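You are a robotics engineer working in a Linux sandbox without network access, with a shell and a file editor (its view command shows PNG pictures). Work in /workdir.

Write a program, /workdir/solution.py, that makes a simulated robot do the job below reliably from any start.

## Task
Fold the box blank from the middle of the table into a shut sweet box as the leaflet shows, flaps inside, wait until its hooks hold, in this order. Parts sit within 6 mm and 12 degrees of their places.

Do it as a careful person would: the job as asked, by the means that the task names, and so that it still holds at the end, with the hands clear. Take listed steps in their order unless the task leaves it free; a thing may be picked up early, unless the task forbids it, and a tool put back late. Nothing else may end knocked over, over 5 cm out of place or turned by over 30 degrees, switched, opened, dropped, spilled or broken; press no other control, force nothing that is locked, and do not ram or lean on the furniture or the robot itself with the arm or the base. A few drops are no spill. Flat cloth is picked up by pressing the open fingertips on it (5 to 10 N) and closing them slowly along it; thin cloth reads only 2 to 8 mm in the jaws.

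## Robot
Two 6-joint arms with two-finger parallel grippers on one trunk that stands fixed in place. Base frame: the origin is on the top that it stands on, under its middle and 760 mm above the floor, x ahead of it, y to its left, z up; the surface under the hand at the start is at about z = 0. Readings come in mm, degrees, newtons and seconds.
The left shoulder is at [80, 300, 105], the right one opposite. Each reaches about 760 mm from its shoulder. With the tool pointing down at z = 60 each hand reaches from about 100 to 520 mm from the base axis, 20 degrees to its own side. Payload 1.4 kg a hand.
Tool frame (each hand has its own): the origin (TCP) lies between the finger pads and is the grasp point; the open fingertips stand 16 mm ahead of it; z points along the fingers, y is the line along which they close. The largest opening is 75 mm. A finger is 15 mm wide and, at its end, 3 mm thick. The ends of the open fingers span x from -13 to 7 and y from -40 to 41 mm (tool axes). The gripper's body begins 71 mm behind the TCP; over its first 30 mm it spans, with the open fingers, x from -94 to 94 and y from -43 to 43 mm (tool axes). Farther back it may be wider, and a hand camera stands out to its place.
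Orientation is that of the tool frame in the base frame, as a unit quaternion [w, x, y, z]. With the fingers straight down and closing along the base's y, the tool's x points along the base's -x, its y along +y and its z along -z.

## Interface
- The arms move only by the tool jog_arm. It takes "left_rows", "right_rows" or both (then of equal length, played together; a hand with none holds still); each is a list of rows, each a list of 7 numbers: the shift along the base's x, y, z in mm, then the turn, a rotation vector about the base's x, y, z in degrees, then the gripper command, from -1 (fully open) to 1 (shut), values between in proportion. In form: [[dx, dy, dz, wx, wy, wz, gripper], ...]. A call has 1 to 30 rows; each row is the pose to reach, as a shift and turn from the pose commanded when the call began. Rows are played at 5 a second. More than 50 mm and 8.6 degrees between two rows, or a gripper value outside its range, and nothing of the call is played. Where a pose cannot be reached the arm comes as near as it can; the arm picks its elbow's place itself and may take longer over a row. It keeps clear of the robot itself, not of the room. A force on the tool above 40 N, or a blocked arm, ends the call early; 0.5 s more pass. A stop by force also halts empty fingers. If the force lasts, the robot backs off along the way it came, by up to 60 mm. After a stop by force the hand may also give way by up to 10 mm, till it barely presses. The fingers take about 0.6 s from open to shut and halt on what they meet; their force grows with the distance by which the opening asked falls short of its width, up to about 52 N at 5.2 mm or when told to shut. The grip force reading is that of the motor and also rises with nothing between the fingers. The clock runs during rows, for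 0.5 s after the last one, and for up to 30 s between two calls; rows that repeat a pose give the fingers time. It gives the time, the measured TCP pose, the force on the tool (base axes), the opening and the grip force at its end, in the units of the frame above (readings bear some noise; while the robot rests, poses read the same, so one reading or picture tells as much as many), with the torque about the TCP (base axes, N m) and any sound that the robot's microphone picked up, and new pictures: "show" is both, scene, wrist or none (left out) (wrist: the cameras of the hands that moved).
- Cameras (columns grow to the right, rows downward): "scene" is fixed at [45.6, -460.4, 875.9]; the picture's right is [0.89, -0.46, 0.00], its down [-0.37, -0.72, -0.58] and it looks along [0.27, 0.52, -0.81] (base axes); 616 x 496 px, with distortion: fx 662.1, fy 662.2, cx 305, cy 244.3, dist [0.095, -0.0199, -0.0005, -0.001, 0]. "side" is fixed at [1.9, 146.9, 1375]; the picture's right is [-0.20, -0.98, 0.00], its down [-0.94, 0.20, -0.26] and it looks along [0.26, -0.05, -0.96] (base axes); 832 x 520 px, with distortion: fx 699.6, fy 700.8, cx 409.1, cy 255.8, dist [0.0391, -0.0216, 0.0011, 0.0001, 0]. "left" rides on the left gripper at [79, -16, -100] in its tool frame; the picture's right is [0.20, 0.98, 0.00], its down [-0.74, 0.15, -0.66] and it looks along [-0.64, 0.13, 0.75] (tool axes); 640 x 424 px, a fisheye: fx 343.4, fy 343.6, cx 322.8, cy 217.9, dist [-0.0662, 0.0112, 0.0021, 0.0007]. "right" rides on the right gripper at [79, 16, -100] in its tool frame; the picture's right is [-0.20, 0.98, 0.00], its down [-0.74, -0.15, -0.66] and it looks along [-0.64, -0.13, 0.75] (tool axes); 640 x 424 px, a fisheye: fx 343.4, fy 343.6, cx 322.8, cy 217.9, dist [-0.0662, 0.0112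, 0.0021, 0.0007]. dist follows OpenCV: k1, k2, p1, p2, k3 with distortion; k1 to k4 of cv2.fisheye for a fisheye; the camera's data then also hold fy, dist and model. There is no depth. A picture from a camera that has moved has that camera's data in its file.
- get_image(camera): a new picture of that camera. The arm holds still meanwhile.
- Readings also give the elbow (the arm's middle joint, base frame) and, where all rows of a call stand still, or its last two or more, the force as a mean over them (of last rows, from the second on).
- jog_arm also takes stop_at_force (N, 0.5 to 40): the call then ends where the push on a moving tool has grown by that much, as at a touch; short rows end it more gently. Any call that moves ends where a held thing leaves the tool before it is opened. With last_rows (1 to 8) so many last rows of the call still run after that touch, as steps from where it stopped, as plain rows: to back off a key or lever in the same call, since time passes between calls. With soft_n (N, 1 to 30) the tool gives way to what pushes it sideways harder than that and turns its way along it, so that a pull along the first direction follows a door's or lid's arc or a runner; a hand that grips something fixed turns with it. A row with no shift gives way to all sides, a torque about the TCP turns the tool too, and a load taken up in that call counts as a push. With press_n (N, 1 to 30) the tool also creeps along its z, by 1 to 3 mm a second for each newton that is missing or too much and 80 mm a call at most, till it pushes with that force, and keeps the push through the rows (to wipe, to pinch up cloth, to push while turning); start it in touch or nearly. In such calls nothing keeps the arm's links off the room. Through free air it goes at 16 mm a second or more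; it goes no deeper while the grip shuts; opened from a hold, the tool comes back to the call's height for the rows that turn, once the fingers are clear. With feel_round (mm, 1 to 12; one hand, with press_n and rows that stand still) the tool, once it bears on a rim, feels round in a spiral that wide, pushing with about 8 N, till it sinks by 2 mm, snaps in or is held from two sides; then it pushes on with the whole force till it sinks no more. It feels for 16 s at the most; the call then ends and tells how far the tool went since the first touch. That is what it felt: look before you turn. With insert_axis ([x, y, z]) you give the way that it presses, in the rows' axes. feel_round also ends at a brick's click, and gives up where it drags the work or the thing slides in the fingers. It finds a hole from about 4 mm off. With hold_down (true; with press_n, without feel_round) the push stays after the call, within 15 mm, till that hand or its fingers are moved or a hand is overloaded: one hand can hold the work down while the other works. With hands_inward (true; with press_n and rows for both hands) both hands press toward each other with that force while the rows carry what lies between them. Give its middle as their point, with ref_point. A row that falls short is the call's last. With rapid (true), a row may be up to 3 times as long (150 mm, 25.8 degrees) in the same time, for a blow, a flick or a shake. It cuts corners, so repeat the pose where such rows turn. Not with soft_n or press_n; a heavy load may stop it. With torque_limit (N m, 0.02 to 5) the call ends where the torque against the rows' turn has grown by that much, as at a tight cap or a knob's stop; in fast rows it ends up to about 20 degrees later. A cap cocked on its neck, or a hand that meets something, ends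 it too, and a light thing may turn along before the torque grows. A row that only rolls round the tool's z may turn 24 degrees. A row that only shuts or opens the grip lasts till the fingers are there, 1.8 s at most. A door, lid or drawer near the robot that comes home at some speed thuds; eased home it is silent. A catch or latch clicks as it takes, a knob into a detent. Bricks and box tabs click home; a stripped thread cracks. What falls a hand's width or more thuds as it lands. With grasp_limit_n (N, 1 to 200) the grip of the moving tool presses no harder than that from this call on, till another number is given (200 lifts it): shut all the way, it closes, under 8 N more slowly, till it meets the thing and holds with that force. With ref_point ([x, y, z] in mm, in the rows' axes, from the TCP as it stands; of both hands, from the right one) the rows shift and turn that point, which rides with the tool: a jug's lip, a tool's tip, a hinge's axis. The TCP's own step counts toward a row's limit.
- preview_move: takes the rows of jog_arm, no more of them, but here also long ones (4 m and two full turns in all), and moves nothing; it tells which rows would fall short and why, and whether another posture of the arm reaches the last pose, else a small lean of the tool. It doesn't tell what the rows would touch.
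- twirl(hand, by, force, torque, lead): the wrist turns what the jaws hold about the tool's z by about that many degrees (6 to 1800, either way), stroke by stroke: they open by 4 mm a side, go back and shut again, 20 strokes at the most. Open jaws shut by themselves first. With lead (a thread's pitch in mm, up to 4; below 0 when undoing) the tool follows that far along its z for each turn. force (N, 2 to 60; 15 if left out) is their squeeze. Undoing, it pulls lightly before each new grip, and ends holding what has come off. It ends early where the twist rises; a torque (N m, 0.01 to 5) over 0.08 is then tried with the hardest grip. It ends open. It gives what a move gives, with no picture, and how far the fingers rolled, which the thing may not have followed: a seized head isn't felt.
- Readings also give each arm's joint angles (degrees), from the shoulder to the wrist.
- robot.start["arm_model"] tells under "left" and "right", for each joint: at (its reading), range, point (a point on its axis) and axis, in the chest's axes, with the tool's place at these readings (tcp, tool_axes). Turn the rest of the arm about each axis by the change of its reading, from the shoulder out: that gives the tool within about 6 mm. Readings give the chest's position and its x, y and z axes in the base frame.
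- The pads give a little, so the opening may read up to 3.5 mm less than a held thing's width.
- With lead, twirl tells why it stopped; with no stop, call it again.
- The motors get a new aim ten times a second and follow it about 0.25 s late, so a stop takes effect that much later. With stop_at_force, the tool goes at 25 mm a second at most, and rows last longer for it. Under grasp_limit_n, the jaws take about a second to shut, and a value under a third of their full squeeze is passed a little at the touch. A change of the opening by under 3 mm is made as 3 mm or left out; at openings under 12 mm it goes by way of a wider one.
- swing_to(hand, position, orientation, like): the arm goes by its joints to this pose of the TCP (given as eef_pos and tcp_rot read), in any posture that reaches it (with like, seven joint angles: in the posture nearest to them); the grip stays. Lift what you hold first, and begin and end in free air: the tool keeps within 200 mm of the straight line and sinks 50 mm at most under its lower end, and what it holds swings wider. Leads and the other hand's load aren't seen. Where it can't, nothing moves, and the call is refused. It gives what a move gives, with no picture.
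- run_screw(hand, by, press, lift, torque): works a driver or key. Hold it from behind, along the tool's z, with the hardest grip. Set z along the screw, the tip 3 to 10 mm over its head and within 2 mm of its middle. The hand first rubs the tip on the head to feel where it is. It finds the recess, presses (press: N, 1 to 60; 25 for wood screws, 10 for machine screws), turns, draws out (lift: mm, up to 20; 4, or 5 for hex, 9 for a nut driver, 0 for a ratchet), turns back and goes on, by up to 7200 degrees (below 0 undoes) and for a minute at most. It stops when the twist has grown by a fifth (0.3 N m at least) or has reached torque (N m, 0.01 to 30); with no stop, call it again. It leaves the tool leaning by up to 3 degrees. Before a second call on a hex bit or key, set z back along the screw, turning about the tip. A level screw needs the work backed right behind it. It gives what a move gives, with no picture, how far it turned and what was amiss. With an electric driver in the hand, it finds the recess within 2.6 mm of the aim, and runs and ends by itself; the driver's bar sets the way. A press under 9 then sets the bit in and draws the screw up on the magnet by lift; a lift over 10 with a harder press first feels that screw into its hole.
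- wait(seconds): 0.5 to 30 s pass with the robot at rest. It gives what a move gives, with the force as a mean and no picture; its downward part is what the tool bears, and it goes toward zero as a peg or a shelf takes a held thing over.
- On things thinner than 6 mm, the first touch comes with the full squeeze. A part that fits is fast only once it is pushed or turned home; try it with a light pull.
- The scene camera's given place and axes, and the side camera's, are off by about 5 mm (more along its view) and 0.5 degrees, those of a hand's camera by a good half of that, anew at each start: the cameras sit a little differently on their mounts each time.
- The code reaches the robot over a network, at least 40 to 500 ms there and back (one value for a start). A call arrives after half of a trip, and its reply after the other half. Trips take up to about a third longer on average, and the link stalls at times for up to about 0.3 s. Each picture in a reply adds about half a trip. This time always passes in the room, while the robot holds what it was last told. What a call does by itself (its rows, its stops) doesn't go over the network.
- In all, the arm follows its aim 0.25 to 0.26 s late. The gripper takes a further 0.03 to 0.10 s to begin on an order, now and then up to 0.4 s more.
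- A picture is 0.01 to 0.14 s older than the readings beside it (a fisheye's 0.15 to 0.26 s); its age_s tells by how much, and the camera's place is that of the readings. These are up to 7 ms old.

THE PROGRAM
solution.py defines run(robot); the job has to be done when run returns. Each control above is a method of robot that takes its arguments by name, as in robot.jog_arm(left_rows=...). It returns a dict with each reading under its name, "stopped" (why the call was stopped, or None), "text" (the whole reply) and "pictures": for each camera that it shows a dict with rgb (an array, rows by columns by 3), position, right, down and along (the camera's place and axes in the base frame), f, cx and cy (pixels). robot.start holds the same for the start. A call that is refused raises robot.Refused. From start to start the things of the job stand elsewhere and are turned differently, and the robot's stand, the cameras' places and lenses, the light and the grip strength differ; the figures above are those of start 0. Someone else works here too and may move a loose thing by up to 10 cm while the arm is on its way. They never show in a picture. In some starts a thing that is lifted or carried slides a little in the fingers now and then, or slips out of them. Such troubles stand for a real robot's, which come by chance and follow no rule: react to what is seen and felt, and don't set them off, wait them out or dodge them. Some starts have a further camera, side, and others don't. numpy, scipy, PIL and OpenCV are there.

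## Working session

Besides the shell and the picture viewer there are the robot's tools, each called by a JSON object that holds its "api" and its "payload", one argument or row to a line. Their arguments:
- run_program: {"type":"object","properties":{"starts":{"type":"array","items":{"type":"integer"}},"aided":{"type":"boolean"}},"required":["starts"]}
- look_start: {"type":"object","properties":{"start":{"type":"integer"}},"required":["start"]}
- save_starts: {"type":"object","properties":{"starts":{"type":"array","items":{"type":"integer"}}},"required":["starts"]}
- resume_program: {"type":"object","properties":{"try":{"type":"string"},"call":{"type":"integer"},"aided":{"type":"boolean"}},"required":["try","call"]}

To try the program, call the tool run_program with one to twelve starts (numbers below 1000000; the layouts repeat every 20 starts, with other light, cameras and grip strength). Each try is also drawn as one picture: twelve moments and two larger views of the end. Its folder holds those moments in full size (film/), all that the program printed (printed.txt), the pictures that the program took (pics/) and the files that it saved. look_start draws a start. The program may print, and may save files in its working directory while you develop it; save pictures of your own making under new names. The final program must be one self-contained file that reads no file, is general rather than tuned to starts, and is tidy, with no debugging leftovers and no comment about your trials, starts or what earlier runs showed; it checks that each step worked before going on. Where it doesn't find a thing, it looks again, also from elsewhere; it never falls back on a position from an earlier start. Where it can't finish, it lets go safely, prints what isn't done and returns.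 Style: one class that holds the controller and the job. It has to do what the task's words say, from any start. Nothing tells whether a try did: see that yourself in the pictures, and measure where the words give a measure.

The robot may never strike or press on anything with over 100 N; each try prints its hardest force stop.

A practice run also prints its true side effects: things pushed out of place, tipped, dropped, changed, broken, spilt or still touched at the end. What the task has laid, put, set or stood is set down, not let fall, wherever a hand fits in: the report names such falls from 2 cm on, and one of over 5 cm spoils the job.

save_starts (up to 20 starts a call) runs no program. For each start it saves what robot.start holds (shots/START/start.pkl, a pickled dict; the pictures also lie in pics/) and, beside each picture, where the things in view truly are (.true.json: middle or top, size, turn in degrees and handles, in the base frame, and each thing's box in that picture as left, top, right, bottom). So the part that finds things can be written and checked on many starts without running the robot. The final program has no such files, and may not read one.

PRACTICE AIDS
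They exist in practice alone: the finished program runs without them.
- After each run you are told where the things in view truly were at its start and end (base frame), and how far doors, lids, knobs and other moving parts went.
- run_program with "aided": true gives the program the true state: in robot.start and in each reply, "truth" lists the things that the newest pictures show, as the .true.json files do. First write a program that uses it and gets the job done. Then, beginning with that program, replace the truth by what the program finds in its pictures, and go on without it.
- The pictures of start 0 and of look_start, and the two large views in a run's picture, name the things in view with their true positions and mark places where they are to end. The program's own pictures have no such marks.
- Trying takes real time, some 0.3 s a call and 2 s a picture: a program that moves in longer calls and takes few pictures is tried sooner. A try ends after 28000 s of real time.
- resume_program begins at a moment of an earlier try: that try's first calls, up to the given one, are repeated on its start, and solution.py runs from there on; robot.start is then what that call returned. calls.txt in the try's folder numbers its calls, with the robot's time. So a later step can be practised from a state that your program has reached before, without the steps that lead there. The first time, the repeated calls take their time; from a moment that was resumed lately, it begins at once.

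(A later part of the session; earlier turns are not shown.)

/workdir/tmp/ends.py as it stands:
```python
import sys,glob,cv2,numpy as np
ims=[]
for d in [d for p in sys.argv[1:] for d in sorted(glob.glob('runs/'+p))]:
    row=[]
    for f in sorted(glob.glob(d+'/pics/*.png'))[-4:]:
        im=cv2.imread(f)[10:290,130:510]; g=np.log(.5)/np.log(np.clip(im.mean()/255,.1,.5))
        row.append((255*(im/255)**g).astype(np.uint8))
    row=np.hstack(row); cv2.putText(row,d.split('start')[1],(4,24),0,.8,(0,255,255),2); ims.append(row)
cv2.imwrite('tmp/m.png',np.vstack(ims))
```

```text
truly, at the start (base frame, mm): box blank middle [290.0, -10.0, 1.0], turned -81.0 degrees; far front hook tab middle [426.0, 342.0, 26.0], turned to 20.0 degrees (shut 90.0, open 0.0); far lid corner tab middle [359.0, 224.0, 14.0], turned to 16.0 degrees (shut 90.0, open 0.0); front wall middle [342.0, 408.0, 20.0], turned to 13.0 degrees (shut 90.0, open 0.0); far end wall middle [478.0, 396.0, 25.0], turned to 22.0 degrees (shut 90.0, open 0.0); near lid corner tab middle [343.0, 399.0, 3.0], turned to 0.0 degrees (shut 90.0, open 0.0); mobile phone middle [311.0, -378.0, 5.0], turned -93.0 degrees; near lid corner tab middle [334.0, 395.0, 2.0], turned to 0.0 degrees (shut 90.0, open 0.0); near lid corner tab middle [337.0, 410.0, 4.0], turned to 0.0 degrees (shut 90.0, open 0.0); far lid side flap middle [367.0, 161.0, 11.0], turned to 33.9 degrees (shut 90.0, open 0.0); near lid corner tab middle [300.0, 392.0, 1.0], turned to 0.0 degrees (shut 90.0, open 0.0); box blank middle [392.0, 468.0, 16.0], turned -130.0 degrees; tuck flap middle [256.0, 210.0, 9.0], turned to 34.0 degrees (shut 90.0, open 0.0); near lid side flap middle [603.0, -261.0, 139.0], turned to 88.7 degrees (shut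 90.0, open 0.0); front wall middle [322.0, 462.0, 14.0], turned to -0.0 degrees (shut 90.0, open 0.0); far lid side flap middle [616.0, -240.0, 84.0], turned to 88.7 degrees (shut 90.0, open 0.0)
truly, at the end (base frame, mm): box blank middle [263.0, -8.0, 1.0], turned 179.0 degrees; far front hook tab middle [426.0, 342.0, 26.0], turned to 20.0 degrees (shut 90.0, open 0.0); front wall middle [342.0, 408.0, 20.0], turned to 13.0 degrees (shut 90.0, open 0.0); near lid corner tab middle [343.0, 399.0, 3.0], turned to 0.0 degrees (shut 90.0, open 0.0); far end wall middle [478.0, 396.0, 25.0], turned to 22.0 degrees (shut 90.0, open 0.0); near lid corner tab middle [334.0, 395.0, 2.0], turned to 0.0 degrees (shut 90.0, open 0.0); mobile phone middle [311.0, -378.0, 5.0], turned -93.0 degrees; near lid corner tab middle [300.0, 392.0, 1.0], turned to 0.0 degrees (shut 90.0, open 0.0); phone side key middle [326.0, -417.0, 5.0], slid to -0.0 (shut 0.0, open 1.0); box blank middle [392.0, 468.0, 16.0], turned -130.0 degrees; front wall middle [322.0, 462.0, 14.0], turned to -0.0 degrees (shut 90.0, open 0.0); near lid side flap middle [603.0, -261.0, 139.0], turned to 88.7 degrees (shut 90.0, open 0.0); near front hook tab middle [264.0, 478.0, 30.0], turned to 36.0 degrees (shut 90.0, open 0.0); far back hook tab middle [523.0, 458.0, 23.0], turned to 22.0 degrees (shut 90.0, open 0.0); front wall middle [283.0, 481.0, 12.0], turned to -0.1 degrees (shut 90.0, open 0.0); box blank middle [377.0, 519.0, 15.0], turned -134.0 degrees
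truly, parts that move: far front hook tab turns from 90 (shut) to 0 (open) degrees: 20 at the start, 1 to 90.6 on the way, 20 at the end; far lid corner tab turns from 90 (shut) to 0 (open) degrees: 16 at the start, 14.7 to 115.6 on the way, 89 at the end; front wall turns from 90 (shut) to 0 (open) degrees: 13 at the start, 13 to 13 on the way, 13 at the end; far end wall turns from 90 (shut) to 0 (open) degrees: 22 at the start, 22 to 90 on the way, 22 at the end; near lid corner tab turns from 90 (shut) to 0 (open) degrees: 0 at the start, 0 to 0 on the way, 0 at the end; near lid corner tab turns from 90 (shut) to 0 (open) degrees: 0 at the start, 0 to 0 on the way, 0 at the end; near lid corner tab turns from 90 (shut) to 0 (open) degrees: 0 at the start, 0 to 0 on the way, 0 at the end; far lid side flap turns from 90 (shut) to 0 (open) degrees: 33.9 at the start, 33.9 to 33.9 on the way, 33.9 at the end
The box is folded and shut.

start 207008: the program ran to its end; ended at 486 s after 245 calls; force stops 0; side effects: none; picture: runs/067_start207008/film.png
truly, at the start (base frame, mm): box blank middle [290.0, -110.0, 1.0], turned -81.0 degrees; far front hook tab middle [426.0, 242.0, 26.0], turned to 20.0 degrees (shut 90.0, open 0.0); front wall middle [342.0, 308.0, 20.0], turned to 13.0 degrees (shut 90.0, open 0.0); far end wall middle [478.0, 296.0, 25.0], turned to 22.0 degrees (shut 90.0, open 0.0); box blank middle [392.0, 368.0, 16.0], turned -130.0 degrees; near lid corner tab middle [343.0, 299.0, 3.0], turned to 0.0 degrees (shut 90.0, open 0.0); near lid corner tab middle [334.0, 295.0, 2.0], turned to 0.0 degrees (shut 90.0, open 0.0); front wall middle [322.0, 362.0, 14.0], turned to -0.0 degrees (shut 90.0, open 0.0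); near lid corner tab middle [300.0, 292.0, 1.0], turned to 0.0 degrees (shut 90.0, open 0.0); box blank middle [377.0, 419.0, 15.0], turned -134.0 degrees; far back hook tab middle [523.0, 358.0, 23.0], turned to 22.0 degrees (shut 90.0, open 0.0); far front hook tab middle [406.0, -159.0, 20.0], turned to 10.0 degrees (shut 90.0, open 0.0); back wall middle [443.0, 428.0, 17.0], turned to -0.7 degrees (shut 90.0, open 0.0); far lid side flap middle [558.0, -211.0, 137.0], turned to 88.7 degrees (shut 90.0, open 0.0); front wall middle [283.0, 381.0, 12.0], turned to -0.1 degrees (shut 90.0, open 0.0); near front hook tab middle [264.0, 378.0, 30.0], turned to 36.0 degrees (shut 90.0, open 0.0)
truly, at the end (base frame, mm): box blank middle [287.0, -7.0, 1.0], turned -179.0 degrees; box blank middle [392.0, 368.0, 16.0], turned -130.0 degrees; front wall middle [342.0, 308.0, 20.0], turned to 13.0 degrees (shut 90.0, open 0.0); far end wall middle [458.0, 340.0, 15.0], turned to -0.0 degrees (shut 90.0, open 0.0); far end wall middle [478.0, 296.0, 25.0], turned to 22.0 degrees (shut 90.0, open 0.0); far front hook tab middle [426.0, 242.0, 26.0], turned to 20.0 degrees (shut 90.0, open 0.0); front wall middle [322.0, 362.0, 14.0], turned to -0.0 degrees (shut 90.0, open 0.0); near lid corner tab middle [343.0, 299.0, 3.0], turned to 0.0 degrees (shut 90.0, open 0.0); near lid corner tab middle [334.0, 295.0, 2.0], turned to 0.0 degrees (shut 90.0, open 0.0); back wall middle [443.0, 428.0, 17.0], turned to -0.7 degrees (shut 90.0, open 0.0); far back hook tab middle [523.0, 358.0, 23.0], turned to 22.0 degrees (shut 90.0, open 0.0); near lid corner tab middle [300.0, 292.0, 1.0], turned to 0.0 degrees (shut 90.0, open 0.0); near end wall middle [308.0, 438.0, 29.0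], turned to 32.0 degrees (shut 90.0, open 0.0); near front hook tab middle [264.0, 378.0, 30.0], turned to 36.0 degrees (shut 90.0, open 0.0); front wall middle [283.0, 381.0, 12.0], turned to -0.1 degrees (shut 90.0, open 0.0); far lid side flap middle [558.0, -211.0, 137.0], turned to 88.7 degrees (shut 90.0, open 0.0)
truly, parts that move: far front hook tab turns from 90 (shut) to 0 (open) degrees: 20 at the start, 20 to 20 on the way, 20 at the end; front wall turns from 90 (shut) to 0 (open) degrees: 13 at the start, 13 to 13 on the way, 13 at the end; far end wall turns from 90 (shut) to 0 (open) degrees: 22 at the start, 22 to 90.3 on the way, 89.7 at the end; near lid corner tab turns from 90 (shut) to 0 (open) degrees: 0 at the start, 0 to 0 on the way, 0 at the end; near lid corner tab turns from 90 (shut) to 0 (open) degrees: 0 at the start, 0 to 0 on the way, 0 at the end; front wall turns from 90 (shut) to 0 (open) degrees: -0 at the start, -0 to -0 on the way, -0 at the end; near lid corner tab turns from 90 (shut) to 0 (open) degrees: 0 at the start, 0 to 0 on the way, 0 at the end; far back hook tab turns from 90 (shut) to 0 (open) degrees: 22 at the start, 0.6 to 90.6 on the way, 22 at the end
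The box is folded and shut.

start 218009: the program ran to its end; ended at 493 s after 245 calls; force stops 0; side effects: none; picture: runs/067_start218009/film.png
truly, at the start (base frame, mm): box blank middle [290.0, -10.0, 1.0], turned -81.0 degrees; far front hook tab middle [426.0, 342.0, 26.0], turned to 20.0 degrees (shut 90.0, open 0.0); far lid corner tab middle [359.0, 224.0, 14.0], turned to 16.0 degrees (shut 90.0, open 0.0); far front hook tab middle [355.0, 400.0, 12.0], turned to -0.0 degrees (shut 90.0, open 0.0); far end wall middle [478.0, 396.0, 25.0], turned to 22.0 degrees (shut 90.0, open 0.0); front wall middle [342.0, 408.0, 20.0], turned to 13.0 degrees (shut 90.0, open 0.0); mobile phone middle [311.0, -378.0, 5.0], turned -93.0 degrees; near lid corner tab middle [343.0, 399.0, 3.0], turned to 0.0 degrees (shut 90.0, open 0.0); near lid corner tab middle [334.0, 395.0, 2.0], turned to 0.0 degrees (shut 90.0, open 0.0); near lid corner tab middle [337.0, 410.0, 4.0], turned to 0.0 degrees (shut 90.0, open 0.0); far lid side flap middle [367.0, 161.0, 11.0], turned to 33.9 degrees (shut 90.0, open 0.0); near lid corner tab middle [300.0, 392.0, 1.0], turned to 0.0 degrees (shut 90.0, open 0.0); box blank middle [392.0, 468.0, 16.0], turned -130.0 degrees; tuck flap middle [256.0, 210.0, 9.0], turned to 34.0 degrees (shut 90.0, open 0.0); near lid side flap middle [603.0, -261.0, 139.0], turned to 88.7 degrees (shut 90.0, open 0.0); front wall middle [322.0, 462.0, 14.0], turned to -0.0 degrees (shut 90.0, open 0.0)
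truly, at the end (base frame, mm): box blank middle [276.0, -10.0, 1.0], turned 179.0 degrees; far front hook tab middle [426.0, 342.0, 26.0], turned to 20.0 degrees (shut 90.0, open 0.0); far front hook tab middle [355.0, 400.0, 12.0], turned to -0.0 degrees (shut 90.0, open 0.0); front wall middle [342.0, 408.0, 20.0], turned to 13.0 degrees (shut 90.0, open 0.0); far end wall middle [478.0, 396.0, 25.0], turned to 22.0 degrees (shut 90.0, open 0.0); near lid corner tab middle [343.0, 399.0, 3.0], turned to 0.0 degrees (shut 90.0, open 0.0); mobile phone middle [311.0, -378.0, 5.0], turned -93.0 degrees; near lid corner tab middle [334.0, 395.0, 2.0], turned to 0.0 degrees (shut 90.0, open 0.0); near lid corner tab middle [337.0, 410.0, 4.0], turned to 0.0 degrees (shut 90.0, open 0.0); phone side key middle [326.0, -417.0, 5.0], slid to -0.0 (shut 0.0, open 1.0); near lid corner tab middle [300.0, 392.0, 1.0], turned to 0.0 degrees (shut 90.0, open 0.0); box blank middle [392.0, 468.0, 16.0], turned -130.0 degrees; front wall middle [322.0, 462.0, 14.0], turned to -0.0 degrees (shut 90.0, open 0.0); far back hook tab middle [523.0, 458.0, 23.0], turned to 22.0 degrees (shut 90.0, open 0.0); near lid side flap middle [603.0, -261.0, 139.0], turned to 88.7 degrees (shut 90.0, open 0.0); near lid side flap middle [599.0, -431.0, 138.0], turned to 88.7 degrees (shut 90.0, open 0.0)
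truly, parts that move: far front hook tab turns from 90 (shut) to 0 (open) degrees: 20 at the start, 20 to 20 on the way, 20 at the end; far lid corner tab turns from 90 (shut) to 0 (open) degrees: 16 at the start, 14.6 to 116.2 on the way, 89 at the end; far front hook tab turns from 90 (shut) to 0 (open) degrees: -0 at the start, -0 to -0 on the way, -0 at the end; far end wall turns from 90 (shut) to 0 (open) degrees: 22 at the start, 22 to 90.7 on the way, 22 at the end; front wall turns from 90 (shut) to 0 (open) degrees: 13 at the start, 13 to 13 on the way, 13 at the end; near lid corner tab turns from 90 (shut) to 0 (open) degrees: 0 at the start, 0 to 0 on the way, 0 at the end; near lid corner tab turns from 90 (shut) to 0 (open) degrees: 0 at the start, 0 to 0 on the way, 0 at the end; near lid corner tab turns from 90 (shut) to 0 (open) degrees: 0 at the start, 0 to 0 on the way, 0 at the end
The box is folded and shut.

start 229010: the program ran to its end; ended at 520 s after 245 calls; force stops 0; side effects: none; picture: runs/067_start229010/film.png
truly, at the start (base frame, mm): box blank middle [290.0, -10.0, 1.0], turned -81.0 degrees; far front hook tab middle [426.0, 342.0, 26.0], turned to 20.0 degrees (shut 90.0, open 0.0); far lid corner tab middle [359.0, 224.0, 14.0], turned to 16.0 degrees (shut 90.0, open 0.0); far front hook tab middle [355.0, 400.0, 12.0], turned to -0.0 degrees (shut 90.0, open 0.0); far end wall middle [478.0, 396.0, 25.0], turned to 22.0 degrees (shut 90.0, open 0.0); front wall middle [342.0, 408.0, 20.0], turned to 13.0 degrees (shut 90.0, open 0.0); near lid corner tab middle [343.0, 399.0, 3.0], turned to 0.0 degrees (shut 90.0, open 0.0); near lid corner tab middle [334.0, 395.0, 2.0], turned to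 0.0 degrees (shut 90.0, open 0.0); mobile phone middle [311.0, -378.0, 5.0], turned -93.0 degrees; near lid corner tab middle [337.0, 410.0, 4.0], turned to 0.0 degrees (shut 90.0, open 0.0); far lid side flap middle [367.0, 161.0, 11.0], turned to 33.9 degrees (shut 90.0, open 0.0); near lid corner tab middle [300.0, 392.0, 1.0], turned to 0.0 degrees (shut 90.0, open 0.0); box blank middle [392.0, 468.0, 16.0], turned -130.0 degrees; tuck flap middle [256.0, 210.0, 9.0], turned to 34.0 degrees (shut 90.0, open 0.0); near lid side flap middle [603.0, -261.0, 139.0], turned to 88.7 degrees (shut 90.0, open 0.0); front wall middle [322.0, 462.0, 14.0], turned to -0.0 degrees (shut 90.0, open 0.0)
truly, at the end (base frame, mm): box blank middle [274.0, -19.0, 1.0], turned 177.0 degrees; far front hook tab middle [426.0, 342.0, 26.0], turned to 20.0 degrees (shut 90.0, open 0.0); far front hook tab middle [355.0, 400.0, 12.0], turned to -0.0 degrees (shut 90.0, open 0.0); far end wall middle [478.0, 396.0, 25.0], turned to 22.0 degrees (shut 90.0, open 0.0); front wall middle [342.0, 408.0, 20.0], turned to 13.0 degrees (shut 90.0, open 0.0); mobile phone middle [311.0, -378.0, 5.0], turned -93.0 degrees; near lid corner tab middle [343.0, 399.0, 3.0], turned to 0.0 degrees (shut 90.0, open 0.0); near lid corner tab middle [334.0, 395.0, 2.0], turned to 0.0 degrees (shut 90.0, open 0.0); phone side key middle [326.0, -417.0, 5.0], slid to -0.0 (shut 0.0, open 1.0); near lid corner tab middle [337.0, 410.0, 4.0], turned to 0.0 degrees (shut 90.0, open 0.0); near lid corner tab middle [300.0, 392.0, 1.0], turned to 0.0 degrees (shut 90.0, open 0.0); box blank middle [392.0, 468.0, 16.0], turned -130.0 degrees; front wall middle [322.0, 462.0, 14.0], turned to -0.0 degrees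 (shut 90.0, open 0.0); far back hook tab middle [523.0, 458.0, 23.0], turned to 22.0 degrees (shut 90.0, open 0.0); near lid side flap middle [603.0, -261.0, 139.0], turned to 88.7 degrees (shut 90.0, open 0.0); near lid side flap middle [599.0, -431.0, 138.0], turned to 88.7 degrees (shut 90.0, open 0.0)
truly, parts that move: far front hook tab turns from 90 (shut) to 0 (open) degrees: 20 at the start, 20 to 20 on the way, 20 at the end; far lid corner tab turns from 90 (shut) to 0 (open) degrees: 16 at the start, 14.9 to 115.4 on the way, 89 at the end; far front hook tab turns from 90 (shut) to 0 (open) degrees: -0 at the start, -0 to -0 on the way, -0 at the end; far end wall turns from 90 (shut) to 0 (open) degrees: 22 at the start, 22 to 91.9 on the way, 22 at the end; front wall turns from 90 (shut) to 0 (open) degrees: 13 at the start, 13 to 13 on the way, 13 at the end; near lid corner tab turns from 90 (shut) to 0 (open) degrees: 0 at the start, 0 to 0 on the way, 0 at the end; near lid corner tab turns from 90 (shut) to 0 (open) degrees: 0 at the start, 0 to 0 on the way, 0 at the end; near lid corner tab turns from 90 (shut) to 0 (open) degrees: 0 at the start, 0 to 0 on the way, 0 at the end
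The box is folded and shut.

start 240011: the program ran to its end; ended at 534 s after 245 calls; force stops 0; side effects: none; picture: runs/067_start240011/film.png
truly, at the start (base frame, mm): box blank middle [290.0, -10.0, 1.0], turned -81.0 degrees; far front hook tab middle [426.0, 342.0, 26.0], turned to 20.0 degrees (shut 90.0, open 0.0); far lid corner tab middle [359.0, 224.0, 14.0], turned to 16.0 degrees (shut 90.0, open 0.0); far front hook tab middle [355.0, 400.0, 12.0], turned to -0.0 degrees (shut 90.0, open 0.0); far end wall middle [478.0, 396.0, 25.0], turned to 22.0 degrees (shut 90.0, open 0.0); front wall middle [342.0, 408.0, 20.0], turned to 13.0 degrees (shut 90.0, open 0.0); near lid corner tab middle [343.0, 399.0, 3.0], turned to 0.0 degrees (shut 90.0, open 0.0); mobile phone middle [311.0, -378.0, 5.0], turned -93.0 degrees; near lid corner tab middle [334.0, 395.0, 2.0], turned to 0.0 degrees (shut 90.0, open 0.0); near lid corner tab middle [337.0, 410.0, 4.0], turned to 0.0 degrees (shut 90.0, open 0.0); far lid side flap middle [367.0, 161.0, 11.0], turned to 33.9 degrees (shut 90.0, open 0.0); near lid corner tab middle [300.0, 392.0, 1.0], turned to 0.0 degrees (shut 90.0, open 0.0); box blank middle [392.0, 468.0, 16.0], turned -130.0 degrees; tuck flap middle [256.0, 210.0, 9.0], turned to 34.0 degrees (shut 90.0, open 0.0); near lid side flap middle [603.0, -261.0, 139.0], turned to 88.7 degrees (shut 90.0, open 0.0); front wall middle [322.0, 462.0, 14.0], turned to -0.0 degrees (shut 90.0, open 0.0)
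truly, at the end (base frame, mm): box blank middle [259.0, -11.0, 1.0], turned 178.0 degrees; far front hook tab middle [426.0, 342.0, 26.0], turned to 20.0 degrees (shut 90.0, open 0.0); far front hook tab middle [355.0, 400.0, 12.0], turned to -0.0 degrees (shut 90.0, open 0.0); front wall middle [342.0, 408.0, 20.0], turned to 13.0 degrees (shut 90.0, open 0.0); far end wall middle [478.0, 396.0, 25.0], turned to 22.0 degrees (shut 90.0, open 0.0); near lid corner tab middle [343.0, 399.0, 3.0], turned to 0.0 degrees (shut 90.0, open 0.0); mobile phone middle [311.0, -378.0, 5.0], turned -93.0 degrees; near lid corner tab middle [334.0, 395.0, 2.0], turned to 0.0 degrees (shut 90.0, open 0.0); near lid corner tab middle [337.0, 410.0, 4.0], turned to 0.0 degrees (shut 90.0, open 0.0); phone side key middle [326.0, -417.0, 5.0], slid to -0.0 (shut 0.0, open 1.0); near lid corner tab middle [300.0, 392.0, 1.0], turned to 0.0 degrees (shut 90.0, open 0.0); box blank middle [392.0, 468.0, 16.0], turned -130.0 degrees; front wall middle [322.0, 462.0, 14.0], turned to -0.0 degrees (shut 90.0, open 0.0); far back hook tab middle [523.0, 458.0, 23.0], turned to 22.0 degrees (shut 90.0, open 0.0); near lid side flap middle [603.0, -261.0, 139.0], turned to 88.7 degrees (shut 90.0, open 0.0); near front hook tab middle [264.0, 478.0, 30.0], turned to 36.0 degrees (shut 90.0, open 0.0)
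truly, parts that move: far front hook tab turns from 90 (shut) to 0 (open) degrees: 20 at the start, 20 to 20 on the way, 20 at the end; far lid corner tab turns from 90 (shut) to 0 (open) degrees: 16 at the start, 14.6 to 116.1 on the way, 89 at the end; far front hook tab turns from 90 (shut) to 0 (open) degrees: -0 at the start, -0 to -0 on the way, -0 at the end; far end wall turns from 90 (shut) to 0 (open) degrees: 22 at the start, 22 to 90.6 on the way, 22 at the end; front wall turns from 90 (shut) to 0 (open) degrees: 13 at the start, 13 to 13 on the way, 13 at the end; near lid corner tab turns from 90 (shut) to 0 (open) degrees: 0 at the start, 0 to 0 on the way, 0 at the end; near lid corner tab turns from 90 (shut) to 0 (open) degrees: 0 at the start, 0 to 0 on the way, 0 at the end; near lid corner tab turns from 90 (shut) to 0 (open) degrees: 0 at the start, 0 to 0 on the way, 0 at the end
The box is folded and shut.

start 251012: the program ran to its end; ended at 472 s after 245 calls; force stops 0; side effects: none; picture: runs/067_start251012/film.png
truly, at the start (base frame, mm): box blank middle [340.0, -60.0, 1.0], turned -81.0 degrees; front wall middle [392.0, 358.0, 20.0], turned to 13.0 degrees (shut 90.0, open 0.0); far front hook tab middle [405.0, 350.0, 12.0], turned to -0.0 degrees (shut 90.0, open 0.0); far front hook tab middle [476.0, 292.0, 26.0], turned to 20.0 degrees (shut 90.0, open 0.0); near lid corner tab middle [393.0, 349.0, 3.0], turned to 0.0 degrees (shut 90.0, open 0.0); near lid corner tab middle [384.0, 345.0, 2.0], turned to 0.0 degrees (shut 90.0, open 0.0); near lid corner tab middle [387.0, 360.0, 4.0], turned to 0.0 degrees (shut 90.0, open 0.0); near lid corner tab middle [350.0, 342.0, 1.0], turned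 to 0.0 degrees (shut 90.0, open 0.0); front wall middle [372.0, 412.0, 14.0], turned to -0.0 degrees (shut 90.0, open 0.0); far lid corner tab middle [409.0, 174.0, 14.0], turned to 16.0 degrees (shut 90.0, open 0.0); box blank middle [442.0, 418.0, 16.0], turned -130.0 degrees; far end wall middle [528.0, 346.0, 25.0], turned to 22.0 degrees (shut 90.0, open 0.0); near front hook tab middle [314.0, 428.0, 30.0], turned to 36.0 degrees (shut 90.0, open 0.0); mobile phone middle [361.0, -428.0, 5.0], turned -93.0 degrees; front wall middle [333.0, 431.0, 12.0], turned to -0.1 degrees (shut 90.0, open 0.0); tuck flap middle [332.0, 433.0, 3.0], turned to 0.0 degrees (shut 90.0, open 0.0)
truly, at the end (base frame, mm): box blank middle [285.0, -7.0, 1.0], turned 179.0 degrees; front wall middle [392.0, 358.0, 20.0], turned to 13.0 degrees (shut 90.0, open 0.0); far front hook tab middle [405.0, 350.0, 12.0], turned to -0.0 degrees (shut 90.0, open 0.0); near lid corner tab middle [393.0, 349.0, 3.0], turned to 0.0 degrees (shut 90.0, open 0.0); near lid corner tab middle [387.0, 360.0, 4.0], turned to 0.0 degrees (shut 90.0, open 0.0); near lid corner tab middle [384.0, 345.0, 2.0], turned to 0.0 degrees (shut 90.0, open 0.0); far front hook tab middle [476.0, 292.0, 26.0], turned to 20.0 degrees (shut 90.0, open 0.0); near lid corner tab middle [350.0, 342.0, 1.0], turned to 0.0 degrees (shut 90.0, open 0.0); front wall middle [372.0, 412.0, 14.0], turned to -0.0 degrees (shut 90.0, open 0.0); box blank middle [442.0, 418.0, 16.0], turned -130.0 degrees; near front hook tab middle [314.0, 428.0, 30.0], turned to 36.0 degrees (shut 90.0, open 0.0); far end wall middle [528.0, 346.0, 25.0], turned to 22.0 degrees (shut 90.0, open 0.0); mobile phone middle [361.0, -428.0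, 5.0], turned -93.0 degrees; front wall middle [333.0, 431.0, 12.0], turned to -0.1 degrees (shut 90.0, open 0.0); tuck flap middle [332.0, 433.0, 3.0], turned to 0.0 degrees (shut 90.0, open 0.0); box blank middle [427.0, 469.0, 15.0], turned -134.0 degrees
truly, parts that move: front wall turns from 90 (shut) to 0 (open) degrees: 13 at the start, 13 to 13 on the way, 13 at the end; far front hook tab turns from 90 (shut) to 0 (open) degrees: -0 at the start, -0 to -0 on the way, -0 at the end; far front hook tab turns from 90 (shut) to 0 (open) degrees: 20 at the start, 20 to 20 on the way, 20 at the end; near lid corner tab turns from 90 (shut) to 0 (open) degrees: 0 at the start, 0 to 0 on the way, 0 at the end; near lid corner tab turns from 90 (shut) to 0 (open) degrees: 0 at the start, 0 to 0 on the way, 0 at the end; near lid corner tab turns from 90 (shut) to 0 (open) degrees: 0 at the start, 0 to 0 on the way, 0 at the end; near lid corner tab turns from 90 (shut) to 0 (open) degrees: 0 at the start, 0 to 0 on the way, 0 at the end; front wall turns from 90 (shut) to 0 (open) degrees: -0 at the start, -0 to -0 on the way, -0 at the end
The box is folded and shut.
```

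```bash
cd /workdir; cmp solution.py dev/sol_v9.py && echo same9; ls -d runs/067*; python tmp/ends.py '067_start130001' '067_start141002' '067_start152003' '067_start163004'; cp tmp/m.png tmp/m1.png; python tmp/ends.py '067_start174005' '067_start185006' '067_start196007' '067_start207008'; cp tmp/m.png tmp/m2.png; python tmp/ends.py '067_start218009' '067_start229010' '067_start240011' '067_start251012'; cp tmp/m.png tmp/m3.png; for d in runs/067*; do echo $d; cat $d/printed.txt; done
```

```text
same9
runs/067_start130001
runs/067_start141002
runs/067_start152003
runs/067_start163004
runs/067_start174005
runs/067_start185006
runs/067_start196007
runs/067_start207008
runs/067_start218009
runs/067_start229010
runs/067_start240011
runs/067_start251012
runs/067_start130001
The box is folded and shut.
runs/067_start141002
The box is folded and shut.
runs/067_start152003
The box is folded and shut.
runs/067_start163004
The box is folded and shut.
runs/067_start174005
The box is folded and shut.
runs/067_start185006
The box is folded and shut.
runs/067_start196007
The box is folded and shut.
runs/067_start207008
The box is folded and shut.
runs/067_start218009
The box is folded and shut.
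runs/067_start229010
The box is folded and shut.
runs/067_start240011
The box is folded and shut.
runs/067_start251012
The box is folded and shut.
```

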